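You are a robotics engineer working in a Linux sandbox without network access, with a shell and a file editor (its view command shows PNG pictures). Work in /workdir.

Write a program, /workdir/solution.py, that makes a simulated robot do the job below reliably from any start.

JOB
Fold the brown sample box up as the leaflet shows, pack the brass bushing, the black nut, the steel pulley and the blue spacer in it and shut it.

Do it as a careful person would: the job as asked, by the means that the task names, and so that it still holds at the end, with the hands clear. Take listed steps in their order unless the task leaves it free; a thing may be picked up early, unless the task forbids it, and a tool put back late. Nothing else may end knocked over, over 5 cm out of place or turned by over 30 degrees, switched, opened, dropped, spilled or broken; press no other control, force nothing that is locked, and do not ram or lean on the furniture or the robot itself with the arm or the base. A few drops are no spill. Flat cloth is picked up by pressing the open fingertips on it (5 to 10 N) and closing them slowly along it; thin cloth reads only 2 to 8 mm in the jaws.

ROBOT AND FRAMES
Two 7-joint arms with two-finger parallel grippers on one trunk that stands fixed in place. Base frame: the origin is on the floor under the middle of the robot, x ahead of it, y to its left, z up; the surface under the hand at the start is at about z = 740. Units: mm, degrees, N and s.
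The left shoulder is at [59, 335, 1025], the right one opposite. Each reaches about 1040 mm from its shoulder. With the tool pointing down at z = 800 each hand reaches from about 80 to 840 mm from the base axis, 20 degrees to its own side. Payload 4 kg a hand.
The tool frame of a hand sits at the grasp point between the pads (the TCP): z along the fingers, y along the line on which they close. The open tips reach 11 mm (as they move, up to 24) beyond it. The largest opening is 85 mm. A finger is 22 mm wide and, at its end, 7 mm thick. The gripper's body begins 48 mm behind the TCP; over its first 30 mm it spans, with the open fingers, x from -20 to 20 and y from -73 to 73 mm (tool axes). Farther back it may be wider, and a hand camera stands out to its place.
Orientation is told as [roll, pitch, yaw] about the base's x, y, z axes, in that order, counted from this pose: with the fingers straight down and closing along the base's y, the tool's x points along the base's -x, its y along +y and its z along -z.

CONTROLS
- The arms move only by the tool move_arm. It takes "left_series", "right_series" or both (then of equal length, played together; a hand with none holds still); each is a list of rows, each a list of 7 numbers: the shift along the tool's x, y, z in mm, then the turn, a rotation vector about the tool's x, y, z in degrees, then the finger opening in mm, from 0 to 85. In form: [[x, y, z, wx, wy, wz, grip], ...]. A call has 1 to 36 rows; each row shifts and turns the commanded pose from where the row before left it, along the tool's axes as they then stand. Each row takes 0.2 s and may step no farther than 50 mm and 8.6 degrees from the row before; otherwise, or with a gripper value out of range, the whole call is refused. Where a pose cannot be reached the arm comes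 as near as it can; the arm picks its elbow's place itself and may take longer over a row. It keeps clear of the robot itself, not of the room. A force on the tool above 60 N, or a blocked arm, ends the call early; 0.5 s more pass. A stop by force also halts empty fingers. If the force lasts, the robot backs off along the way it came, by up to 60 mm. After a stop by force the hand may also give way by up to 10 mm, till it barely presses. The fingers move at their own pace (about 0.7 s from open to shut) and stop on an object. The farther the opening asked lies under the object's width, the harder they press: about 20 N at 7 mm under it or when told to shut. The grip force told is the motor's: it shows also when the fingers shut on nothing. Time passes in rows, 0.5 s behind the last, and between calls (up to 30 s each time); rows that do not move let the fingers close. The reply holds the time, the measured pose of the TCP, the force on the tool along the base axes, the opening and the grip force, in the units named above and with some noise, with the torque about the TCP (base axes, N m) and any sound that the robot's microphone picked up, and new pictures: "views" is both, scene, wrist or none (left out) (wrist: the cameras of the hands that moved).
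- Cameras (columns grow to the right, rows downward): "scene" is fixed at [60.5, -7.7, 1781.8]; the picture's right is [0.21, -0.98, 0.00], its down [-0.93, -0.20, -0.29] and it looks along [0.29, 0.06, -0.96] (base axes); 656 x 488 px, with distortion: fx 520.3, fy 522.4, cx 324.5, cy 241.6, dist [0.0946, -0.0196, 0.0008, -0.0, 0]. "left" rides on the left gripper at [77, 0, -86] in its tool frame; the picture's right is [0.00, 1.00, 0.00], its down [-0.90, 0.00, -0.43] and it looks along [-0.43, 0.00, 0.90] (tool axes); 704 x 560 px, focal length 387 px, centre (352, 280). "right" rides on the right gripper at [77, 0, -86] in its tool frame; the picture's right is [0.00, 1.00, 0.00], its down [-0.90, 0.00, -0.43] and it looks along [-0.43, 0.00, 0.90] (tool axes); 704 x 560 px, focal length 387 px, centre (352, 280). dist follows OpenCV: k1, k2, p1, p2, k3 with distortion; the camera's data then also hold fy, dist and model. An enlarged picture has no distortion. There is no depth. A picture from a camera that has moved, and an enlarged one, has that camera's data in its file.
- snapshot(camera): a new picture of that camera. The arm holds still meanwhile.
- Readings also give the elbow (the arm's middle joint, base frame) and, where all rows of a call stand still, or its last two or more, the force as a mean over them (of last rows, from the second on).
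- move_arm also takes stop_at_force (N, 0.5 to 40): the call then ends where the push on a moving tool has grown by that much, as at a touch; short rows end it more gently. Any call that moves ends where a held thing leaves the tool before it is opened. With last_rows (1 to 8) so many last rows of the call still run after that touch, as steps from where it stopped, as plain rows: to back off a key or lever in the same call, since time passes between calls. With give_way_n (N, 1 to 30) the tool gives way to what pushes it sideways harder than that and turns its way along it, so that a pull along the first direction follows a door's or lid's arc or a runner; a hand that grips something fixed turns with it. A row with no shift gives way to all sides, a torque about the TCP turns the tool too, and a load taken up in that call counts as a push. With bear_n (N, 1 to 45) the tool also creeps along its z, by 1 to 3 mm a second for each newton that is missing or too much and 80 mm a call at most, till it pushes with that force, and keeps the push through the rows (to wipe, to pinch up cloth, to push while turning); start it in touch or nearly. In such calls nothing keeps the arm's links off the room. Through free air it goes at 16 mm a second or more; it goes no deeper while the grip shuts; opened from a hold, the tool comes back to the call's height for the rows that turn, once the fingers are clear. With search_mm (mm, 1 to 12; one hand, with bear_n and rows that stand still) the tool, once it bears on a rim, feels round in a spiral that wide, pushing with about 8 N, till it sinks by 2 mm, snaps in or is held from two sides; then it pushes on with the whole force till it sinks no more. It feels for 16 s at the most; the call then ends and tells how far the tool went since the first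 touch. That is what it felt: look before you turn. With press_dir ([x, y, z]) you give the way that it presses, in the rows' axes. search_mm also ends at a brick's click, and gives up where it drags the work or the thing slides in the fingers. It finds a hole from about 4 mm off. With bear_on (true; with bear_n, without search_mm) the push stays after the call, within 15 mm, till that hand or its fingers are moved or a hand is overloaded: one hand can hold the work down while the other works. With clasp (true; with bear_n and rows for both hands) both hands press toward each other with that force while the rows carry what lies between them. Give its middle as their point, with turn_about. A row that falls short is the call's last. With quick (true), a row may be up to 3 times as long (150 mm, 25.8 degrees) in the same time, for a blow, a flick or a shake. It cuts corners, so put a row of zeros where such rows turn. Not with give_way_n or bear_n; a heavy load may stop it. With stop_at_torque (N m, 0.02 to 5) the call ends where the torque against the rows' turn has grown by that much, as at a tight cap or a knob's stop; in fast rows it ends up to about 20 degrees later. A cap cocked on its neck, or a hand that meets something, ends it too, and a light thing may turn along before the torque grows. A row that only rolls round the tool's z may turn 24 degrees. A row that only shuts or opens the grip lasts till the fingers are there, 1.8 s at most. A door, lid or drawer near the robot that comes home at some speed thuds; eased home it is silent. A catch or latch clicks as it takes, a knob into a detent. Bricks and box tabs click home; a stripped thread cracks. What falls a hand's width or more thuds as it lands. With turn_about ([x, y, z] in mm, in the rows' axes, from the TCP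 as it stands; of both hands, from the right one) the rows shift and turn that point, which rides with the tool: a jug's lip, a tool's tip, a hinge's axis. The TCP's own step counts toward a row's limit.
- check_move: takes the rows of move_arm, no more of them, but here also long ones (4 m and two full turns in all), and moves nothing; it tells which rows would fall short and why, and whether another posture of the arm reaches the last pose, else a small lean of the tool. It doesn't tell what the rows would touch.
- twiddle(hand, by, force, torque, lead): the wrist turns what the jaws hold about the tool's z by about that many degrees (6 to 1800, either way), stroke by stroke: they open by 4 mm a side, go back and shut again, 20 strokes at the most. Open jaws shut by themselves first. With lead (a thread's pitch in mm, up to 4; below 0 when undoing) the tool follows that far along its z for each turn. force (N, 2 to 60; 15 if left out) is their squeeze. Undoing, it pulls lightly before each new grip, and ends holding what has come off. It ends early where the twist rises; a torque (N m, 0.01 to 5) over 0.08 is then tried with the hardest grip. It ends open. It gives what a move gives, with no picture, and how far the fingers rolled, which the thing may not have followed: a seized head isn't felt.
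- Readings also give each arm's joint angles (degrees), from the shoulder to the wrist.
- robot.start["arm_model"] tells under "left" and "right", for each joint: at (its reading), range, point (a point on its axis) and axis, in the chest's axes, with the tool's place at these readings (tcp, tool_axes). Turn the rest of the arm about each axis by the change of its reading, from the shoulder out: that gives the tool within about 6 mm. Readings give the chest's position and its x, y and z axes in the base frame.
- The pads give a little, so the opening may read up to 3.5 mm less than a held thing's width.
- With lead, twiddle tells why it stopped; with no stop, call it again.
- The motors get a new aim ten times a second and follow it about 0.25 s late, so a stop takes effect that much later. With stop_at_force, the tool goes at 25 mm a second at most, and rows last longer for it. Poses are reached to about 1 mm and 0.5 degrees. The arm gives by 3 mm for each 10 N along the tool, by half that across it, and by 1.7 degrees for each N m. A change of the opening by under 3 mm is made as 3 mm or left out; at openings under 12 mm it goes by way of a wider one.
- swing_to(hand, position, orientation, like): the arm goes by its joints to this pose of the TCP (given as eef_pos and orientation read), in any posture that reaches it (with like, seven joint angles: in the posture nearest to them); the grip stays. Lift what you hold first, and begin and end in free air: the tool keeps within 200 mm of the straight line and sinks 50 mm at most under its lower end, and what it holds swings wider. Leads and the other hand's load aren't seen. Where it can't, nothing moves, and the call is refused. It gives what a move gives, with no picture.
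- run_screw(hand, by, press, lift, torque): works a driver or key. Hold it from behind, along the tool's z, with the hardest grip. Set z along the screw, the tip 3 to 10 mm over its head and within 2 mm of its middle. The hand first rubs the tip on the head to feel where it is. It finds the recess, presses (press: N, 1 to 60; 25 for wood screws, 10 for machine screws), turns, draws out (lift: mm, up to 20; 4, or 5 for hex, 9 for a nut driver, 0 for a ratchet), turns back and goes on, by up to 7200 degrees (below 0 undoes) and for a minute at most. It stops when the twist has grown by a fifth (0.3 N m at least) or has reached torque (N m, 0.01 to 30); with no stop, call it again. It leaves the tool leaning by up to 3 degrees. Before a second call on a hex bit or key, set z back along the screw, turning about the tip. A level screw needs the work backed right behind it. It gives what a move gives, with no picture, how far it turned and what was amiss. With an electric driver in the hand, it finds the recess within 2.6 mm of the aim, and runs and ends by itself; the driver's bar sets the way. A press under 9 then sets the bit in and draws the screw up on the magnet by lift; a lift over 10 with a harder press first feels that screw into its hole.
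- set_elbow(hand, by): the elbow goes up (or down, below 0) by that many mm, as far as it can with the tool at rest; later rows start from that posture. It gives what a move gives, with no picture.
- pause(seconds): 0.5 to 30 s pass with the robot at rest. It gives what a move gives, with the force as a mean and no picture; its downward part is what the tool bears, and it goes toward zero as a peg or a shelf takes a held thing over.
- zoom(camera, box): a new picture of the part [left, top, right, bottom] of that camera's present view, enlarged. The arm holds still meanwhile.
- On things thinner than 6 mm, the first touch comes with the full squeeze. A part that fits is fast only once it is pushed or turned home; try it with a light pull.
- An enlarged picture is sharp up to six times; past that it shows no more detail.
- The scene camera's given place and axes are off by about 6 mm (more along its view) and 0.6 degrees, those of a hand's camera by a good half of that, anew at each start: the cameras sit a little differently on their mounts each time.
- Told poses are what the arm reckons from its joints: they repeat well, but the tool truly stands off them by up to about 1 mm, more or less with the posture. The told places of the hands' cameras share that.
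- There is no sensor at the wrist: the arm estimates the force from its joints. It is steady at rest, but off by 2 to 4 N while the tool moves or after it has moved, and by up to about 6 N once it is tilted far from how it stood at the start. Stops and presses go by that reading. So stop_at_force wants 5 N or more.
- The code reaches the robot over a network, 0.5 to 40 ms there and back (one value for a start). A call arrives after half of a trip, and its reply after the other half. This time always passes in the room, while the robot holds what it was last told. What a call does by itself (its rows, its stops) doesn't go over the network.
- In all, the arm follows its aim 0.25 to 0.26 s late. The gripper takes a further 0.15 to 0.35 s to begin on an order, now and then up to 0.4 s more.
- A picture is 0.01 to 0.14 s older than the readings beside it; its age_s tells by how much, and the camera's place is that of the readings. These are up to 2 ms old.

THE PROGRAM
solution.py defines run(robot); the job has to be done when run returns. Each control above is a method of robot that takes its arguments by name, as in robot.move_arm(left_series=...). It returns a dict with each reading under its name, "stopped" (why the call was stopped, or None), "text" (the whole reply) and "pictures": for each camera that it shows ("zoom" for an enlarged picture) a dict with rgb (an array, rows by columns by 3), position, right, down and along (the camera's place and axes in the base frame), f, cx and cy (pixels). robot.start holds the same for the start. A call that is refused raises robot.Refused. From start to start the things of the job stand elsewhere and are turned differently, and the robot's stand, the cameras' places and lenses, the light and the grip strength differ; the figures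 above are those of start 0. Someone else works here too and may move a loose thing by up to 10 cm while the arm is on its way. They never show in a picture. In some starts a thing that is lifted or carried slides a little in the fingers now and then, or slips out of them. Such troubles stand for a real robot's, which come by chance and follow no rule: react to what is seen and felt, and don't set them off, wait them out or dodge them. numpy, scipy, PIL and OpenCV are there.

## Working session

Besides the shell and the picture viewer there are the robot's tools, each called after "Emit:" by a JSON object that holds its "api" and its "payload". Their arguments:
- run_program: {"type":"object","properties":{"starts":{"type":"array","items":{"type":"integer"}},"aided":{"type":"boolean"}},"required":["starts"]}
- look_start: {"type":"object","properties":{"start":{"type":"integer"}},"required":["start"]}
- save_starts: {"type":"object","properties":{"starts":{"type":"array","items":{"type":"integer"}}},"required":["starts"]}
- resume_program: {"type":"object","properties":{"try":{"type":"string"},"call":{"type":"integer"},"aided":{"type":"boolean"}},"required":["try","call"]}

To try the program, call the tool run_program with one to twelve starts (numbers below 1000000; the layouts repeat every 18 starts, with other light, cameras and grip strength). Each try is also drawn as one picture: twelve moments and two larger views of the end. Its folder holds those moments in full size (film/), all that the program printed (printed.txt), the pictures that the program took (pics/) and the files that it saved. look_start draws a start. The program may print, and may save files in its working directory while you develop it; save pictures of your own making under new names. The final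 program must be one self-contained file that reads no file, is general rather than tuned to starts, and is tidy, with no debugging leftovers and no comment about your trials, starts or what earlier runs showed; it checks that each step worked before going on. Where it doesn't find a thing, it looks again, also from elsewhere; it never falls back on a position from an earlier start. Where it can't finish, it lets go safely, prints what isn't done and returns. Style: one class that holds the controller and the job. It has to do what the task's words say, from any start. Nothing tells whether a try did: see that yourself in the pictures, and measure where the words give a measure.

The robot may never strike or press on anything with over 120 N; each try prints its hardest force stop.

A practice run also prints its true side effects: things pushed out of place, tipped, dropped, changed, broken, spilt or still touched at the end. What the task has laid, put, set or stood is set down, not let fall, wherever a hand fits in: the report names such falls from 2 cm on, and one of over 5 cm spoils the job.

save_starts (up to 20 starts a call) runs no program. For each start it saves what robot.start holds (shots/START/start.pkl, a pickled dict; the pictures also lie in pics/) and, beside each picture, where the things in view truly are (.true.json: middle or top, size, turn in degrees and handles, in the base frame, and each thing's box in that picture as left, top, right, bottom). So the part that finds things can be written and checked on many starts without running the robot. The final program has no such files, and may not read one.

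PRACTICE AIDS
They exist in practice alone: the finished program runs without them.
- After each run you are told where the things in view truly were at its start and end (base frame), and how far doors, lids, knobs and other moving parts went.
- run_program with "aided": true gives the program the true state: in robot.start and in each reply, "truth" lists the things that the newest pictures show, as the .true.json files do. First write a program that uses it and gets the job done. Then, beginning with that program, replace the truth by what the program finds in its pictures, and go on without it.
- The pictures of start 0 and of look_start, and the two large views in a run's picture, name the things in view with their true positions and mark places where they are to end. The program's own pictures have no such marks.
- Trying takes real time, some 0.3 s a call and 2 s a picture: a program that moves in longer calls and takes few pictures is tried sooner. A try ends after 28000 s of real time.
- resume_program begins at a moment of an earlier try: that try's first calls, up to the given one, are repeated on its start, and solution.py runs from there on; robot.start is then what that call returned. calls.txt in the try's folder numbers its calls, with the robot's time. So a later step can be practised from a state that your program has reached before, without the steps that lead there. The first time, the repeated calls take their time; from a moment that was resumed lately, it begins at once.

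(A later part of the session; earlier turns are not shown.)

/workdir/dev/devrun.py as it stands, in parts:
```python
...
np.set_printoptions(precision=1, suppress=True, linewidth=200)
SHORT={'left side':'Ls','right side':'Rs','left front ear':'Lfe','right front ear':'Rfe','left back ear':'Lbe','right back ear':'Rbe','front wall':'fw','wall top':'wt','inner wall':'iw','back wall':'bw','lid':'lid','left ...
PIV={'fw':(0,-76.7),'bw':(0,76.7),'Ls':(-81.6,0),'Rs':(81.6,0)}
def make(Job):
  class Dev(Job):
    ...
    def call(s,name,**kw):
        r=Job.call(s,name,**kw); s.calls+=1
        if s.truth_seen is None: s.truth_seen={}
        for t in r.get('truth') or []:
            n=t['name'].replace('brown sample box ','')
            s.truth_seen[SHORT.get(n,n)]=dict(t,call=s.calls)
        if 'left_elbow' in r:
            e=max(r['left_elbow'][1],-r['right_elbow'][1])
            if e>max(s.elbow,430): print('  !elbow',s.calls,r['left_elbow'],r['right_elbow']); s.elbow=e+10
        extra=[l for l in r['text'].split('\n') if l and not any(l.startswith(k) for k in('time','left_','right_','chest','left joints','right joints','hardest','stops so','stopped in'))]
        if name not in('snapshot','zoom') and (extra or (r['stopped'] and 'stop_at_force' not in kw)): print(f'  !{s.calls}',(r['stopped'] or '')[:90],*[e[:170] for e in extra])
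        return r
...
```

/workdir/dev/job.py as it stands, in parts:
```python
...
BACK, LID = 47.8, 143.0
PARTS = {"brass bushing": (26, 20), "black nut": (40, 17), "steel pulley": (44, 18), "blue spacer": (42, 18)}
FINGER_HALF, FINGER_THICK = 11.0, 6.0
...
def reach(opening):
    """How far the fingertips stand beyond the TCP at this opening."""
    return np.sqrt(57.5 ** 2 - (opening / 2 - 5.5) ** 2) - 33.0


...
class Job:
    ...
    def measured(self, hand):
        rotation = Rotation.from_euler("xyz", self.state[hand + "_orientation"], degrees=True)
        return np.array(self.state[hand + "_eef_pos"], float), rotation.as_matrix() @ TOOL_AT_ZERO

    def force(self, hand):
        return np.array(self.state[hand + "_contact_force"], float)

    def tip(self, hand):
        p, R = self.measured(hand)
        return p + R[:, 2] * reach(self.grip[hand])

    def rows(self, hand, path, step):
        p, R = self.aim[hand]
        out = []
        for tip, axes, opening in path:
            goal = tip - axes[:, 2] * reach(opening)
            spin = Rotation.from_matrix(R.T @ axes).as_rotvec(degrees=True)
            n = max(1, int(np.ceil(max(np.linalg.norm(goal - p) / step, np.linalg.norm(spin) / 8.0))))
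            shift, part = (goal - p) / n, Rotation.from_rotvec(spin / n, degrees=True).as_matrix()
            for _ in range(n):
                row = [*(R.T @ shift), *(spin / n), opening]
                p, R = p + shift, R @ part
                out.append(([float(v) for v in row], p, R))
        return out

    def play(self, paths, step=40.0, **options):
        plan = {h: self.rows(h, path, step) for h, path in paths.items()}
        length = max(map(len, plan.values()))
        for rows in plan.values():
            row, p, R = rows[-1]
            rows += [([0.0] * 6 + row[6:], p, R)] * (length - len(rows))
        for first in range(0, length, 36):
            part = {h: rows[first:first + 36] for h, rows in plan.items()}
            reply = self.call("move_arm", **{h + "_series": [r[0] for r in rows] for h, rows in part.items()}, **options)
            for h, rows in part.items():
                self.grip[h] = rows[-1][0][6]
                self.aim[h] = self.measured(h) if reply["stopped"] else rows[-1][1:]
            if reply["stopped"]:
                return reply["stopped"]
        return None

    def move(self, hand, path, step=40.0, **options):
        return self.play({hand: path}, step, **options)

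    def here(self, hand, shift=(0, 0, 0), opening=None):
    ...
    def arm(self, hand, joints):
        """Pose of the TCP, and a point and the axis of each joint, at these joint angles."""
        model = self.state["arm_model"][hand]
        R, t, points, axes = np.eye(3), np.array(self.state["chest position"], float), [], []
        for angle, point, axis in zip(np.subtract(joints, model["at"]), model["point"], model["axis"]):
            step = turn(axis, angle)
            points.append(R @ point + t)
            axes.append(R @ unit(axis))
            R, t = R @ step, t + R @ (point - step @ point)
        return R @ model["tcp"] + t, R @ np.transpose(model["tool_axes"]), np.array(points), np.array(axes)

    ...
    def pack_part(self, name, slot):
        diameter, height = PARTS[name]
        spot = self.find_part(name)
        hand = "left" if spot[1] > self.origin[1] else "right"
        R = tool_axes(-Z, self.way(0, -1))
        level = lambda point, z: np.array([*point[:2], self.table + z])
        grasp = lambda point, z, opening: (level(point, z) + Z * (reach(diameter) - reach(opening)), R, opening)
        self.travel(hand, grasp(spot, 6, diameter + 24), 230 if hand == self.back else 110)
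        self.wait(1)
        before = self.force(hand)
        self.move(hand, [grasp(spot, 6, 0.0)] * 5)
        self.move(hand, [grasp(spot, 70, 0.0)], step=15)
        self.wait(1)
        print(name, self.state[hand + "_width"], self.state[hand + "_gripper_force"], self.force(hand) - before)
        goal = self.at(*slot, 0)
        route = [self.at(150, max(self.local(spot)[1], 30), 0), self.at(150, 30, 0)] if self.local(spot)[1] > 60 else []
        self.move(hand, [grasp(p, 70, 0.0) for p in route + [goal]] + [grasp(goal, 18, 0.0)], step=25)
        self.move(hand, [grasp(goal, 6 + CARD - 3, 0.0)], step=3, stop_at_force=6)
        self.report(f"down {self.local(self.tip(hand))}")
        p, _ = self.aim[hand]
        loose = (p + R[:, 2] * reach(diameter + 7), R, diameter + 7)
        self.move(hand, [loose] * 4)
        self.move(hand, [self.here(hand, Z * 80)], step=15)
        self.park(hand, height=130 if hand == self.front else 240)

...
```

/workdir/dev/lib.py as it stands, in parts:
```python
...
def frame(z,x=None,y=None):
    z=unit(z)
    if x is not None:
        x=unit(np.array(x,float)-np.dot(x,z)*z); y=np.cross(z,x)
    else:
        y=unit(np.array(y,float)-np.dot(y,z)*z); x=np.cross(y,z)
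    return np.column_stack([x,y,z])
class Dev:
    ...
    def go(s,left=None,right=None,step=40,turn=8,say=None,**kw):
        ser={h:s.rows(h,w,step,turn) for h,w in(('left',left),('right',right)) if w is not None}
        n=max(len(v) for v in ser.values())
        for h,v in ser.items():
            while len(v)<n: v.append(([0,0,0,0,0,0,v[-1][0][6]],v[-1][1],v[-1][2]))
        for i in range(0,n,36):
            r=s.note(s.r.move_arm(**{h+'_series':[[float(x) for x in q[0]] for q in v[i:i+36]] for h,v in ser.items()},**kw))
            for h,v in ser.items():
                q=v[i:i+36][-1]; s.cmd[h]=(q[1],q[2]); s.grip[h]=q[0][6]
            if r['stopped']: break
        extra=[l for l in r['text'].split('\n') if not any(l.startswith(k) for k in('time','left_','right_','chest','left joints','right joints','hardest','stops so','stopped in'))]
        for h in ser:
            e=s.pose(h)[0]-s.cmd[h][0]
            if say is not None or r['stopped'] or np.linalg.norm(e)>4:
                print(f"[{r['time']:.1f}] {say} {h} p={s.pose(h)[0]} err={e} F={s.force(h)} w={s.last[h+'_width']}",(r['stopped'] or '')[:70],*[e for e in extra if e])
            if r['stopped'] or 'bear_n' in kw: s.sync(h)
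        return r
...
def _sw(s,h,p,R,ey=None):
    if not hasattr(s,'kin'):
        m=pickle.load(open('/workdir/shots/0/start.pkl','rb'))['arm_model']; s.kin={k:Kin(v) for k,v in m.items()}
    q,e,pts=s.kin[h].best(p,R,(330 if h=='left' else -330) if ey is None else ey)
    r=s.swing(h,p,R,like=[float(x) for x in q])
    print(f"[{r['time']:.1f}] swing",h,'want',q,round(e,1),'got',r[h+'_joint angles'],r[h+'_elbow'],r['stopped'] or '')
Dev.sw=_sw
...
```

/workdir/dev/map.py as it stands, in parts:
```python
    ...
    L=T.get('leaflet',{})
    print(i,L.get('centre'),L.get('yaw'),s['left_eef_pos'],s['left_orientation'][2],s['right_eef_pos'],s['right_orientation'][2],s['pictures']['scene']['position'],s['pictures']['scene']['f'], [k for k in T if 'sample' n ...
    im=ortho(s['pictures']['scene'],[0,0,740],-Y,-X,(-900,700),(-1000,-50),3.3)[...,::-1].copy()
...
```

```bash
cd /workdir
cat > dev/box.py <<'E'
"""Folds the sample box up as its leaflet shows, packs the four parts in it and shuts it.

Box frame: origin on the table under the middle of the box's floor, x away from the robot, y from the
front wall to the lid, z up. The front hand works on the front wall's side, the back hand on the lid's.
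"""
from types import SimpleNamespace

import cv2
import numpy as np
from scipy import ndimage, optimize, signal
from scipy.spatial.transform import Rotation

X, Y, Z = np.eye(3)
HANDS = {"left": 1, "right": -1}
SIDES = {"far": 1, "near": -1}
TOOL_AT_ZERO = np.diag([-1.0, 1.0, -1.0])
EASY_POSTURE = [25.0, 24.0, 12.0, 108.0, -8.0, 51.0, -10.0]
OPEN, SHUT = 85.0, 0.0
FINGER_HALF, FINGER_THICK = 11.0, 6.0

CARD = 3.0
SIDE_X, BASE_Y, EAR_Y, LID_X, FLAP_Y = 81.6, 76.7, 73.3, 77.5, 267.5
WALL, RIM, INNER, LID, WING, FLAP = 47.8, 6.8, 45.5, 143.0, 39.5, 40.5


def both_halves(half):
    return half + [(-x, y) for x, y in reversed(half)]


def blank_panels():
    """For each panel: the panel it hangs on, the middle of its crease and its outline in the flat blank."""
    panels = {
        "floor": (None, None, both_halves([(81.6, -76.7), (81.6, 76.7)])),
        "front wall": ("floor", (0, -76.7), both_halves([(83, -76.7), (83, -124.7)])),
        "rim": ("front wall", (0, -124.7), both_halves([(78.5, -124.7), (78.5, -131.5)])),
        "inner wall": ("rim", (0, -131.5), both_halves([(78.5, -131.5), (75.5, -177)])),
        "back wall": ("floor", (0, 76.7), both_halves([(81.5, 76.7), (81.5, 124.5)])),
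        "lid": ("back wall", (0, 124.5), both_halves([(77.5, 124.5), (77.5, 267.5)])),
        "flap": ("lid", (0, 267.5), both_halves([(72, 267.5), (61, 308)])),
    }
    for side, sign in SIDES.items():
        for name, parent, (x, y), outline in (
            ("side", "floor", (81.6, 0), [(81.6, -73.3), (129.3, -73.3), (129.3, 73.3), (81.6, 73.3)]),
            ("front ear", side + " side", (0, -73.3),
             [(84, -73.3), (127.3, -73.3), (127.3, -113), (117.5, -132.5), (84, -132.5)]),
            ("back ear", side + " side", (0, 73.3), [(84, 73.3), (127.3, 73.3), (127.3, 110), (117.5, 128), (84, 128)]),
            ("tab", "inner wall", (0, -177), [(28, -177), (62, -177), (60, -180), (30, -180)]),
            ("wing", "lid", (77.5, 0),
             [(77.5, 131), (82, 131), (94, 139), (107, 152), (117, 175), (117, 246), (77.5, 261)]),
        ):
            panels[f"{side} {name}"] = (parent, (sign * x, y), [(sign * a, b) for a, b in outline])
    return panels


PANELS = blank_panels()

# Warmth is (red - blue) / (red + blue) and light the brightness, both with the bare table as white.
CARD_WARMTH = 0.17
PARTS = {
    "brass bushing": SimpleNamespace(radius=19, width=26, level=6, warmth=(0.26, 1), light=(0, 9), slot=(-30, -26)),
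    "black nut": SimpleNamespace(radius=20, width=40, level=9, warmth=(-0.25, 0.1), light=(0, 0.44), slot=(30, -26)),
    "steel pulley": SimpleNamespace(radius=22, width=44, level=12, warmth=(-0.14, -0.022), light=(0.38, 9), slot=(-31, 30)),
    "blue spacer": SimpleNamespace(radius=21, width=42, level=9, warmth=(-1, -0.2), light=(0.15, 9), slot=(31, 30)),
}
MAP_CORNER, MAP_SIZE = np.array([100.0, -640.0]), np.array([800.0, 1280.0])


def sin(deg):
    return np.sin(np.radians(deg))


def cos(deg):
    return np.cos(np.radians(deg))


def unit(v):
    return np.asarray(v, float) / np.linalg.norm(v)


def turn(axis, deg):
    return cv2.Rodrigues(unit(axis) * np.radians(deg))[0]


def span(a, b, step):
    return np.linspace(a, b, max(2, int(np.ceil(abs(b - a) / step)) + 1))


def tool_axes(along, camera):
    z = unit(along)
    x = unit(camera - np.dot(camera, z) * z)
    return np.column_stack([x, np.cross(z, x), z])


def reach(opening):
    """How far the fingertips stand beyond the TCP at this opening."""
    return np.sqrt(57.5 ** 2 - (opening / 2 - 5.5) ** 2) - 33.0


def painted(shape, outlines):
    mask = np.zeros(shape, np.uint8)
    for outline in outlines:
        cv2.fillConvexPoly(mask, cv2.convexHull(np.int32(np.round(outline * 8))), 1, shift=3)
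    return mask


def sampled(image, pixels):
    return ndimage.map_coordinates(image, [pixels[..., 1], pixels[..., 0]], order=1, cval=np.nan)


class BoxJob:
    def __init__(self, robot):
        self.robot = robot
        self.state = dict(robot.start)
        self.aim = {hand: self.measured(hand) for hand in HANDS}
        self.grip = {hand: OPEN for hand in HANDS}
        self.white = {}
        self.mount = {hand: np.zeros(6) for hand in HANDS}
        self.table = 740.3
        self.box = {"x": 0.0, "y": 0.0, "yaw": 0.0, "rocked": False, **{name: 0.0 for name in PANELS}}
        self.parts = {}

    # ------------------------------------------------------------------ controller

    def call(self, name, **arguments):
        reply = getattr(self.robot, name)(**arguments)
        self.state.update(reply)
        return reply

    def measured(self, hand):
        rotation = Rotation.from_euler("xyz", self.state[hand + "_orientation"], degrees=True)
        return np.array(self.state[hand + "_eef_pos"], float), rotation.as_matrix() @ TOOL_AT_ZERO

    # ------------------------------------------------------------------ cameras

    def view(self, hand, shot):
        """A hand camera's picture as warmth and light, blanked where the open fingers stand."""
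        rgb = cv2.GaussianBlur(shot["rgb"].astype(np.float32), (0, 0), 0.8) + 1
        view = SimpleNamespace(hand=hand, eye=np.array(shot["position"], float), f=shot["f"],
                               axes=np.array([shot["right"], shot["down"], shot["along"]], float),
                               centre=np.array([shot["cx"], shot["cy"]], float))
        if hand not in self.white:
            self.white[hand] = self.table_colour(view, rgb)
        red, green, blue = np.moveaxis(rgb / self.white[hand], 2, 0)
        down, across = (np.indices(red.shape) - view.centre[::-1, None, None]) / view.f
        hidden = np.where((down > 0.12) & (np.abs(across) > 0.29) | (down > 0.62), np.nan, 0).astype(np.float32)
        view.warmth, view.light = (red - blue) / (red + blue) + hidden, (red + green + blue) / 3 + hidden
        return view

    def table_colour(self, view, rgb):
        pixels = self.project(view, self.grid((300, -480), (300, 960), 6))
        colours = np.stack([sampled(rgb[..., k], pixels) for k in range(3)], -1).reshape(-1, 3)
        colours = colours[colours[:, 1] > 0.6 * np.nanpercentile(colours[:, 1], 80)]
        warmth = (colours[:, 0] - colours[:, 2]) / (colours[:, 0] + colours[:, 2])
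        return np.median(colours[warmth < np.percentile(warmth, 20) + CARD_WARMTH / 2], 0)

    def look(self, *hands):
        return [self.view(hand, self.call("snapshot", camera=hand)["pictures"][hand]) for hand in hands]

    def project(self, view, points, mount=None):
        shift, spin = np.split((mount or self.mount)[view.hand], 2)
        seen = ((points - view.eye) @ view.axes.T - shift) @ cv2.Rodrigues(np.radians(spin))[0]
        return view.centre + view.f * seen[..., :2] / np.maximum(seen[..., 2:], 20)

    def grid(self, corner, size, cell, height=0.0):
        x, y = np.meshgrid(*(c + np.arange(0, s, cell) for c, s in zip(corner, size)), indexing="ij")
        return np.stack([x, y, np.full(x.shape, self.table + height)], -1)

    # ------------------------------------------------------------------ seeing the box

    def solids(self, box):
        """Corners of each panel's two faces in the base frame."""
        rock = turn(-X, box["back wall"] * box["rocked"])
        pivot, heading = np.array([0, BASE_Y, CARD / 2]), turn(Z, box["yaw"])
        frames = {"floor": (heading @ rock, heading @ (pivot - rock @ pivot) + [box["x"], box["y"], self.table])}
        solids = {}
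        for name, (parent, crease, outline) in PANELS.items():
            if parent:
                R, t = frames[parent]
                hinge, fold = np.array([*crease, CARD / 2]), turn([crease[1], -crease[0], 0], box[name])
                frames[name] = R @ fold, t + R @ (hinge - fold @ hinge)
            R, t = frames[name]
            solids[name] = np.array([(x, y, z) for z in (0, CARD) for x, y in outline]) @ R.T + t
        return solids

    @staticmethod
    def cardness(view):
        """1 where a picture shows card, -1 where it shows something else, 0 where it is dark or hidden."""
        card = np.clip(3 - 6 * np.abs(view.warmth / CARD_WARMTH - 1), -1, 1)
        return np.nan_to_num(card * (view.light > 0.25))

    def place_box(self, views, turns, cell=4.0):
        """Slides and turns the model over the table to where its outline covers the most card."""
        points, half = self.grid(MAP_CORNER, MAP_SIZE, cell), 100
        maps = [np.nan_to_num(sampled(self.cardness(v), self.project(v, points))) for v in views]
        middle, best = np.array([self.box["x"], self.box["y"]]), -np.inf
        for yaw in self.box["yaw"] + turns:
            solids, score = self.solids({**self.box, "yaw": yaw}).values(), 0
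            for view, card in zip(views, maps):
                cast = [view.eye + (s - view.eye) * (self.table - view.eye[2]) / (s[:, 2:] - view.eye[2]) for s in solids]
                shadow = painted((2 * half + 1,) * 2, [(c[:, 1::-1] - middle[::-1]) / cell + half for c in cast])
                score = score + signal.fftconvolve(card, shadow[::-1, ::-1], "same")
            if score.max() > best:
                best, found = score.max(), (*points.reshape(-1, 3)[score.argmax(), :2], yaw)
        self.box.update(zip(("x", "y", "yaw"), found))

    def scan_angle(self, views, name, angles):
        """Sets a crease to the angle at which the outline covers the most card, or leaves it where none shows."""
        cards = [self.cardness(view) for view in views]

        def cover(angle):
            solids = self.solids({**self.box, name: angle}).values()
            return sum((card * painted(card.shape, [self.project(view, s) for s in solids])).sum()
                       for view, card in zip(views, cards)) - 4 * abs(angle - self.box[name])

        self.box[name] = max([self.box[name], *angles], key=cover)

    def edges(self, view, search):
        """Points on the model's outline in a picture, each with the card's edge that is seen nearest to it."""
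        corners = [self.project(view, solid) for solid in self.solids(self.box).values()]
        covered = painted(view.warmth.shape, corners).astype(np.float32)
        rows, first = [], 0
        for pixels in corners:
            hull = cv2.convexHull(np.float32(pixels), returnPoints=False).ravel()
            for a, b in zip(hull, np.roll(hull, -1)):
                count = int(min(np.linalg.norm(pixels[b] - pixels[a]), 800) / 4)
                rows += [(first + a, first + b, (k + 0.5) / count) for k in range(count)]
            first += len(pixels)
        a, b, share = np.transpose(rows)
        a, b, share, pixels = a.astype(int), b.astype(int), share[:, None], np.vstack(corners)
        run = pixels[b] - pixels[a]
        points, normals = pixels[a] + share * run, run[:, ::-1] * [1, -1] / np.linalg.norm(run, axis=1)[:, None]
        offsets = np.arange(-search, search + 0.1, 0.5)
        across = points[:, None] + offsets[:, None] * normals[:, None]
        inside, outside = (sampled(view.warmth, across + k * normals[:, None]) for k in (-1.5, 1.5))
        drop = (np.clip(inside, 0, CARD_WARMTH) - np.clip(outside, 0, CARD_WARMTH)) / CARD_WARMTH
        keep = (sampled(covered, points + 2 * normals) < 0.1) & np.isfinite(drop).all(1)
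        keep &= (sampled(view.light, points + 3 * normals) > 0.3) & (sampled(view.light, points - 4 * normals) > 0.2)
        peak = offsets[np.argmax(np.nan_to_num(drop) * (1 - 0.3 * np.abs(offsets) / search), 1)]
        weight = np.maximum(np.nan_to_num(drop) - 0.25, 0) * (np.abs(offsets - peak[:, None]) <= 2.5)
        gap = (weight * offsets).sum(1) / np.maximum(weight.sum(1), 1e-6)
        seen = weight.max(1) > 0.1
        use = keep & seen
        return SimpleNamespace(a=a[use], b=b[use], share=share[use], normals=normals[use], expected=keep.sum(),
                               points=(points + gap[:, None] * normals)[use], gap=gap[use])

    def fit_box(self, views, names=(), calibrate=False):
        """Fits the model's outline to the card's edges and returns the share of it that then lies on them."""
        names = ["x", "y", "yaw", *names]
        hands = list(HANDS) if calibrate else []
        start = np.r_[[self.box[n] for n in names], np.zeros(6 * len(hands))]
        slack = np.r_[100, 100, 100, [10] * (len(names) - 3), ([3] * 3 + [0.35] * 3) * len(hands)]

        def model(values):
            return ({**self.box, **dict(zip(names, values))},
                    {**self.mount, **dict(zip(hands, values[len(names):].reshape(-1, 6)))})

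        def misfit(values, found):
            box, mount = model(values)
            corners, gaps = np.vstack(list(self.solids(box).values())), []
            for view, e in zip(views, found):
                pixels = self.project(view, corners, mount)
                gaps.append(((pixels[e.a] + e.share * (pixels[e.b] - pixels[e.a]) - e.points) * e.normals).sum(1))
            return np.r_[np.concatenate(gaps), (values - start) / slack]

        values = start
        for search in (12, 8, 4, 3):
            found = [self.edges(view, search) for view in views]
            values = optimize.least_squares(misfit, values, loss="cauchy", f_scale=search / 4, args=(found,),
                                            x_scale="jac", max_nfev=8).x
            self.box, self.mount = model(values)
        found = [self.edges(view, 3) for view in views]
        return sum((np.abs(e.gap) < 1.5).sum() for e in found) / max(sum(e.expected for e in found), 50)

    # ------------------------------------------------------------------ seeing the parts and the table

    def find_part(self, name, views, corner=MAP_CORNER, size=MAP_SIZE, cell=2.0):
        """Where the pictures show a round thing of this part's size and colour, or None."""
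        part = PARTS[name]
        points = self.grid(corner, size, cell, part.level)
        radius = np.hypot(*np.mgrid[-20:21, -20:21]) * cell / part.radius
        ring, around = np.float32((radius > 0.55) & (radius < 0.95)), np.float32((radius > 1.45) & (radius < 1.85))
        mean = lambda image, shape: cv2.filter2D(np.float32(image), -1, shape / shape.sum())
        matches, score, votes = [], 0, 0.3
        for view in views:
            pixels = self.project(view, points)
            warmth, light = sampled(view.warmth, pixels), sampled(view.light, pixels)
            match = ((part.warmth[0] < warmth) & (warmth < part.warmth[1])
                     & (part.light[0] < light) & (light < part.light[1]))
            shown = mean(np.isfinite(light), np.float32(radius < 1.4)) > 0.99
            score = score + shown * (mean(match, ring) - 1.5 * mean(match, around))
            votes = votes + shown
            matches.append((match, shown))
        score = score / votes
        best = np.unravel_index(score.argmax(), score.shape)
        self.last_score = score[best]
        if score[best] < 0.4:
            return None
        weight, spot = sum(match * 1.0 for match, shown in matches if shown[best]), points[best]
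        for _ in range(3):
            near = np.linalg.norm(points - spot, axis=2) < 1.35 * part.radius
            spot = np.average(points[near], 0, weight[near])
        return spot[:2]
E
cat > dev/t1.py <<'E'
import sys; sys.path.insert(0,'/workdir/dev')
import box as B, pickle, json, numpy as np, time, cv2, types
np.set_printoptions(precision=1,suppress=True,linewidth=200)
tiles=[]
for i in map(int,sys.argv[1:]):
    s=pickle.load(open(f'/workdir/shots/{i}/start.pkl','rb'))
    T={}
    for c in('scene','left','right'):
        for t in json.load(open(f'/workdir/shots/{i}/pics/000_{c}.true.json'))['things']: T[t['name']]=t
    j=B.BoxJob(types.SimpleNamespace(start=s))
    t0=time.time()
    V=[j.view(h,s['pictures'][h]) for h in B.HANDS]
    j.box.update(x=450,y=0)
    j.place_box(V,np.arange(0,360,4.)); t1=time.time()
    c=[j.box[k] for k in('x','y','yaw')]
    q=j.fit_box(V,calibrate=True); t2=time.time()
    b=T['brown sample box']; tr=np.array([*b['centre'][:2],b['yaw']%360])
    out=[]
    for n in B.PARTS:
        p=j.find_part(n,V); out.append(f"{n[-4:]} {j.last_score:.2f} "+('-' if p is None else str(p-T[n]['centre'][:2]) if n in T else '?'))
    print(i,np.array(c)-tr,np.array([j.box[k] for k in('x','y','yaw')])-tr,round(q,2),*out,f'{t1-t0:.1f} {t2-t1:.1f} {time.time()-t2:.1f}')
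E
python dev/t1.py $(seq 0 17)
```

```text
0 [-6. -3. -1.] [ 0.3 -2.9 -0.4] 1.0 hing 0.41 [ 1.1 -5.8]  nut 0.77 [ 1.6 -3. ] lley 0.77 [ 0.2 -4.3] acer 0.77 [ 0.6 -5.7] 0.8 0.3 0.5
1 [-2.  3.  1.] [-4.2  1.1 -0.1] 0.96 hing 0.76 [-6.  -0.9]  nut 0.77 [-3.6  1.1] lley 0.76 [-3.7 -1.6] acer 0.74 [-1.2 -0.7] 0.8 0.3 0.5
2 [ 3. -3.  0.] [ 2.1 -0.4 -0.1] 0.98 hing 0.26 -  nut 0.77 [ 2.8 -1. ] lley 0.77 [ 1.  -1.6] acer 0.76 [-0.1 -3.1] 0.9 0.3 0.5
3 [-5.  3. -1.] [-0.7  2.5 -0.7] 0.99 hing 0.76 [0.4 2.7]  nut 0.77 [1.3 2.8] lley 0.77 [-2.9  3.3] acer 0.01 - 0.8 0.3 0.5
4 [ 0. -2.  2.] [2.8 1.8 0. ] 0.98 hing 0.71 [ 2.3 -0.7]  nut 0.77 [2.8 0.1] lley 0.77 [1.4 1.2] acer 0.75 [ 3.7 -1.4] 0.9 0.3 0.5
5 [ 3. -1.  0.] [ 3.5 -4.   0.5] 0.99 hing 0.75 [ 3.2 -4.8]  nut 0.77 [ 3.3 -4. ] lley 0.77 [ 3.4 -4.1] acer 0.34 - 0.8 0.3 0.5
6 [-1. -5.  1.] [-2.5 -5.4 -0.3] 0.99 hing 0.19 -  nut 0.77 [-1.2 -4.8] lley 0.77 [-2.6 -5. ] acer 0.72 [-2.4 -6.3] 0.9 0.3 0.5
7 [-4. -1.  0.] [-0.9 -1.2 -0.5] 0.98 hing 0.72 [-0.6 -2.7]  nut 0.77 [-0.5 -2.2] lley 0.77 [-1.3 -2.9] acer 0.50 [-0.2 -1.9] 0.9 0.2 0.5
8 [1. 1. 0.] [ 2.2  3.2 -0.1] 0.99 hing 0.76 [2.6 2.1]  nut 0.77 [2.3 2.9] lley 0.77 [0.5 3.4] acer 0.00 - 0.9 0.3 0.5
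9 [-3. -2. -1.] [ 1.2 -0.3 -0.1] 0.99 hing 0.75 [ 1.3 -0.4]  nut 0.77 [ 3.3 -0.7] lley 0.77 [ 0.5 -0.6] acer 0.68 [0.2 0.1] 0.8 0.3 0.5
10 [3. 4. 1.] [3.4 1.9 0.7] 0.99 hing 0.73 [0.9 0.6]  nut 0.28 - lley 0.77 [4.4 0.5] acer 0.74 [ 5.9 -1.1] 0.8 0.2 0.4
11 [ 2.  3. -2.] [-0.3  1.9 -0.3] 0.97 hing 0.52 [ 0.3 -0.1]  nut 0.77 [-0.9  1.2] lley 0.77 [ 1.3 -0.8] acer 0.76 [2.7 0.3] 0.8 0.3 0.5
12 [-2.  3. -2.] [-0.8  2.1 -0.3] 0.98 hing 0.71 [-3.4  2.2]  nut 0.77 [-0.2  3.8] lley 0.43 [586.3 465.4] acer 0.72 [0.3 0.5] 0.8 0.3 0.5
13 [-4.  5. -2.] [ 0.2  4.  -0.6] 0.99 hing 0.75 [-0.6  2.2]  nut 0.76 [2.2 3.4] lley 0.37 - acer 0.77 [-0.6  1.7] 0.9 0.3 0.5
14 [-3. -3. -1.] [-0.5  0.1  0.6] 0.99 hing 0.74 [-1.6 -0.2]  nut 0.77 [-0.7  1.3] lley 0.77 [ 0.1 -0.5] acer 0.00 - 0.8 0.3 0.4
15 [-2.  0. -1.] [-2.8 -2.3  0.2] 0.98 hing 0.74 [-4.2 -4.1]  nut 0.77 [-0.8 -1.8] lley 0.42 [316.  533.6] acer 0.75 [-1.7 -3.9] 0.9 0.3 0.5
16 [-3. -5.  0.] [-7.1 -4.5 -0.2] 0.98 hing 0.73 [-7.9 -7.1]  nut 0.77 [-6.1 -4.7] lley 0.77 [-7.9 -5.3] acer 0.00 - 0.8 0.3 0.5
17 [-1.  0. -3.] [-3.2  0.9 -0.1] 0.98 hing 0.75 [-3.8  0.7]  nut 0.77 [-2.7  2.2] lley 0.77 [-3.1  0.8] acer 0.77 [-2.3  1.5] 0.9 0.3 0.5
```

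```bash
cd /workdir; python - <<'E'
s=open('dev/box.py').read()
s=s.replace('''    # ------------------------------------------------------------------ cameras
''','''    def force(self, hand):
        return np.array(self.state[hand + "_contact_force"], float)

    def tip(self, hand):
        p, R = self.measured(hand)
        return p + R[:, 2] * reach(self.grip[hand])

    def here(self, hand, shift=(0, 0, 0), opening=None):
        """The commanded pose, shifted. A pose is (fingertip, tool axes, opening)."""
        p, R = self.aim[hand]
        opening = self.grip[hand] if opening is None else opening
        return p + R[:, 2] * reach(opening) + shift, R, opening

    def rows(self, hand, path, step):
        p, R = self.aim[hand]
        rows = []
        for tip, axes, opening in path:
            shift = tip - axes[:, 2] * reach(opening) - p
            spin = Rotation.from_matrix(R.T @ axes).as_rotvec(degrees=True)
            n = max(1, int(np.ceil(max(np.linalg.norm(shift) / step, np.linalg.norm(spin) / 8))))
            for _ in range(n):
                row = [*(R.T @ shift / n), *(spin / n), opening]
                p, R = p + shift / n, R @ Rotation.from_rotvec(spin / n, degrees=True).as_matrix()
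                rows.append(([float(v) for v in row], p, R))
        return rows

    def play(self, paths, step=40.0, **options):
        """Leads one or both hands through their poses. Returns whether a touch that was asked for ended it."""
        plan = {hand: self.rows(hand, path, step) for hand, path in paths.items()}
        length = max(map(len, plan.values()))
        for rows in plan.values():
            row, p, R = rows[-1]
            rows += [([0.0] * 6 + row[6:], p, R)] * (length - len(rows))
        for first in range(0, length, 36):
            part = {hand: rows[first:first + 36] for hand, rows in plan.items()}
            series = {hand + "_series": [row for row, _, _ in rows] for hand, rows in part.items()}
            stopped = self.call("move_arm", **series, **options)["stopped"]
            for hand, rows in part.items():
                self.grip[hand] = rows[-1][0][6]
                self.aim[hand] = self.measured(hand) if stopped else rows[-1][1:]
            if stopped and "stop_at_force" in options:
                return True
            if stopped:
                raise InterruptedError(stopped)
        return False

    def move(self, hand, path, step=40.0, **options):
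        return self.play({hand: path}, step, **options)

    def wait(self, seconds):
        self.call("pause", seconds=seconds)

    def arm(self, hand, joints):
        """Pose of the TCP, and a point and the axis of each joint, at these joint angles."""
        model = self.state["arm_model"][hand]
        R, t, points, axes = np.eye(3), np.array(self.state["chest position"], float), [], []
        for angle, point, axis in zip(np.subtract(joints, model["at"]), model["point"], model["axis"]):
            step = turn(axis, angle)
            points.append(R @ point + t)
            axes.append(R @ unit(axis))
            R, t = R @ step, t + R @ (point - step @ point)
        return R @ model["tcp"] + t, R @ np.transpose(model["tool_axes"]), np.array(points), np.array(axes)

    def posture(self, hand, p, R):
        """Joint angles for a pose, with the elbow over the arm: off the room's walls and the other arm."""
        sign = HANDS[hand]
        elbow = sign * np.clip(130 + 0.5 * sign * (p - 260 * R[:, 2])[1], 250, 380)
        low, high = np.transpose(self.state["arm_model"][hand]["range"])
        joints = np.array(EASY_POSTURE)
        for _ in range(60):
            tcp, now, points, axes = self.arm(hand, joints)
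            error = np.r_[p - tcp, 300 * Rotation.from_matrix(R @ now.T).as_rotvec(),
                          0.1 * (elbow - points[3, 1]), -10 * np.radians(joints[[0, 2]])]
            sway = np.r_[np.cross(axes[:3], points[3] - points[:3])[:, 1], np.zeros(4)]
            J = np.vstack([np.cross(axes, tcp - points).T, 300 * axes.T, 0.1 * sway, 10 * np.eye(7)[[0, 2]]])
            change = np.degrees(np.linalg.solve(J.T @ J + 100 * np.eye(7), J.T @ error))
            joints = np.clip(joints + change * min(1, 20 / np.abs(change).max()), low + 5, high - 5)
            if np.abs(change).max() < 0.1:
                break
        return joints

    def reaches(self, hand, pose):
        tip, R, _ = pose
        shoulder = self.arm(hand, EASY_POSTURE)[2][1]
        return NEAREST_WRIST < np.linalg.norm(tip - WRIST * R[:, 2] - shoulder) < FARTHEST_WRIST

    def swing(self, hand, pose):
        """Goes through free air by the joints, which keeps the elbow from drifting."""
        tip, R, opening = pose
        p = tip - R[:, 2] * reach(opening)
        angles = Rotation.from_matrix(R @ TOOL_AT_ZERO).as_euler("xyz", degrees=True)
        try:
            stopped = self.call("swing_to", hand=hand, position=p.tolist(), orientation=angles.tolist(),
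                                like=self.posture(hand, p, R).tolist())["stopped"]
        except self.robot.Refused:
            self.move(hand, [pose])
            return
        self.aim[hand] = self.measured(hand) if stopped else (p, R)
        if stopped:
            raise InterruptedError(stopped)

    def raised(self, pose, height=None):
        """The pose, lifted to where a swing passes over the box."""
        if height is None:
            height = max(solid[:, 2].max() for solid in self.solids(self.box).values()) - self.table + 60
        tip, R, opening = pose
        return np.array([*tip[:2], max(tip[2], self.table + max(height, 100))]), R, opening

    def travel(self, hand, goal, height=None):
        """Rises, crosses over the box and comes down on the goal."""
        up = self.raised(self.here(hand), height)
        self.move(hand, [up, (*up[:2], goal[2])])
        self.swing(hand, self.raised(goal, height))
        if goal[0][2] < self.raised(goal, height)[0][2]:
            self.move(hand, [goal])

    # ------------------------------------------------------------------ cameras
''')
s=s.replace('''FINGER_HALF, FINGER_THICK = 11.0, 6.0
''','''FINGER_HALF, FINGER_THICK = 11.0, 6.0
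WRIST, NEAREST_WRIST, FARTHEST_WRIST = 311.0, 255.0, 720.0
''')
s+='''
    def survey(self):
        """Looks over the table from two sides, which also shows how the cameras sit on their mounts."""
        views = []
        self.play({hand: [(np.array([330, sign * 200, self.table + 400]), TOOL_AT_ZERO, OPEN)]
                   for hand, sign in HANDS.items()})
        views += self.look(*HANDS)
        for hand, sign in HANDS.items():
            self.swing(hand, (np.array([520, sign * 200, self.table + 370]), tool_axes(-Z, X), OPEN))
        views += self.look(*HANDS)
        self.place_box(views, np.arange(0, 360, 4.0))
        self.quality = self.fit_box(views, calibrate=True)
        self.parts = {name: self.find_part(name, views) for name in PARTS}
        self.views = views
'''
open('dev/box.py','w').write(s)
E
cat > dev/devrun.py <<'E'
import sys, os, pickle, glob, numpy as np, time
np.set_printoptions(precision=1, suppress=True, linewidth=220)
PIV={'front wall':(0,-76.7),'back wall':(0,76.7),'left side':(-81.6,0),'right side':(81.6,0)}
def short(n): return ''.join(w[0] for w in n.split()) if ' ' in n else n
def true_pose(T):
    b=T.get('brown sample box')
    if not b: return None
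    A=[(0,0)]; Bp=[b['centre'][:2]]
    for k,p in PIV.items():
        if k in T: A.append(p); Bp.append(T[k]['pivot'][:2])
    A=np.array(A,float); Bp=np.array(Bp,float); yaw=np.radians(b['yaw'])
    if b['tilt']>3:
        if 'back wall' not in T: return None
        ax=T['back wall']['axis']; yaw=np.arctan2(ax[1],ax[0]); A=np.array([[0,76.7]]); Bp=np.array([T['back wall']['pivot'][:2]])
    elif len(A)>2:
        a=A-A.mean(0); c=Bp-Bp.mean(0); y2=np.arctan2((a[:,0]*c[:,1]-a[:,1]*c[:,0]).sum(),(a*c).sum())
        yaw+=np.clip((y2-yaw+np.pi)%(2*np.pi)-np.pi,-0.0087,0.0087)
    R=np.array([[np.cos(yaw),-np.sin(yaw)],[np.sin(yaw),np.cos(yaw)]])
    return np.array([*(Bp-A@R.T).mean(0),np.degrees(yaw)%360])
def true_angles(T):
    out={}
    for k,v in T.items():
        if 'now' not in v: continue
        out[k.replace('wall top','rim').replace('lid flap','flap').replace('lid wing','wing')]=v['now']
    return out
def tidy(truth): return {t['name'].replace('brown sample box ',''):t for t in truth or []}
def make(Job):
  class Dev(Job):
    calls=0; shown={}; elbow=0; T={}; Tt=-1
    def call(s,name,**kw):
        r=Job.call(s,name,**kw); s.calls+=1
        if r.get('truth'):
            s.T={**s.T,**tidy(r['truth'])} if name=='snapshot' and s.Tt==s.calls-1 else tidy(r['truth']); s.Tt=s.calls
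            if name=='snapshot': pickle.dump(dict(truth=r['truth'],box=dict(s.box),mount=s.mount,white=s.white),open(f'truth_{s.calls:03d}.pkl','wb'))
        if 'left_elbow' in r:
            e=max(r['left_elbow'][1],-r['right_elbow'][1]-60)
            if e>max(s.elbow,430): print('  !elbow',s.calls,r['left_elbow'],r['right_elbow']); s.elbow=e+10
        extra=[l for l in r['text'].split('\n') if l and not any(l.startswith(k) for k in('time','left_','right_','chest','left joints','right joints','hardest','stops so','stopped in'))]
        if name not in('snapshot','zoom') and (extra or (r['stopped'] and 'stop_at_force' not in kw)): print(f'  !{s.calls}',(r['stopped'] or '')[:90],*[e[:170] for e in extra])
        return r
    def swing(s,hand,pose):
        q0=np.array(s.state[hand+'_joint angles']); t0=s.state['time']; Job.swing(s,hand,pose); q1=np.array(s.state[hand+'_joint angles'])
        A=[s.arm(hand,q0+t*(q1-q0)) for t in np.linspace(0,1,11)]
        T=np.array([a[0]+24*a[1][:,2] for a in A]); dev=T-np.linspace(T[0],T[-1],11)
        sag=min(T[0,2],T[-1,2])-T[:,2].min(); err=np.linalg.norm(s.measured(hand)[0]-s.aim[hand][0])
        if sag>40 or np.abs(dev[:,:2]).max()>70 or err>2.5: print(f'  !swing {s.calls} {hand} sag {sag:.0f} dev {np.abs(dev).max(0)} err {err:.1f} t {s.state["time"]-t0:.1f}',q1)
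    def note(s,what):
        A=true_angles(s.T) if s.Tt==s.calls else {}
        ch={k:v for k,v in A.items() if abs(v-s.shown.get(k,0))>=1.5}; s.shown={**s.shown,**ch}
        p=true_pose(s.T) if s.Tt==s.calls else None
        e='' if p is None else 'err%s'%((np.array([s.box[k] for k in('x','y','yaw')])-p+180)%360-180)+(f" tilt{s.T['brown sample box']['tilt']}" if s.T['brown sample box']['tilt']>1 else '')
        F=' '.join(f"{h[0]}{np.round(s.force(h)).astype(int)}" for h in('left','right') if np.linalg.norm(s.force(h))>4.5)
        print(f'{s.calls} {what}:',*[f'{short(k)}={v:.0f}' for k,v in ch.items()],e,F)
    def key(s): return '/workdir/dev/state/%.1f_%s.pkl'%(s.state['time'],'_'.join('%.0f'%v for v in s.state['left_joint angles'][:4]+s.state['right_joint angles'][:4]))
    def mark(s,name):
        os.makedirs('/workdir/dev/state',exist_ok=True)
        pickle.dump({k:v for k,v in s.__dict__.items() if k not in('robot','views')},open(s.key(),'wb'))
        print(f'== {name} @{s.calls} t={s.state["time"]:.0f}')
    def restore(s):
        if s.state['time']>0:
            vec=lambda k: np.array([float(v) for v in os.path.basename(k)[:-4].split('_')])
            me=vec(s.key())
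            k=min(glob.glob('/workdir/dev/state/*.pkl'),key=lambda k:(round(np.abs(vec(k)-me).sum(),1),-os.path.getmtime(k)))
            if np.abs(vec(k)-me).sum()>0.5: print('restore mismatch',k,me)
            s.__dict__.update(pickle.load(open(k,'rb'))); return True
    def stages(s,*names):
        for i,n in enumerate(names):
            if i: s.mark(n)
            getattr(s,n)()
        s.mark('end')
    def survey(s):
        Job.survey(s); s.note('survey')
        print('  parts',*[None if p is None else (p-s.T[n]['centre'][:2] if n in s.T else p) for n,p in s.parts.items()])
  return Dev
E
cat > dev/go.sh <<'E'
#!/bin/bash
# usage: go.sh stage1 stage2 ...
l=$(printf "'%s'," "$@")
cat > /workdir/solution.py <<F
import sys; sys.path.insert(0,'/workdir/dev')
import box, devrun
def run(robot):
    j=devrun.make(box.BoxJob)(robot); j.restore()
    j.stages($l)
F
E
rm -rf dev/state; dev/go.sh survey; python -c "
import sys; sys.path.insert(0,'dev')
import box,pickle,types,numpy as np
s=pickle.load(open('shots/0/start.pkl','rb')); j=box.BoxJob(types.SimpleNamespace(start=s))
print(j.arm('left',box.EASY_POSTURE)[2].round())"
```

```text
[[  60.  330.  896.]
 [  62.  335. 1025.]
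 [ 143.  304. 1217.]
 [ 219.  262. 1409.]
 [ 371.  230. 1270.]
 [ 450.  216. 1200.]
 [ 442.  214. 1033.]]
```

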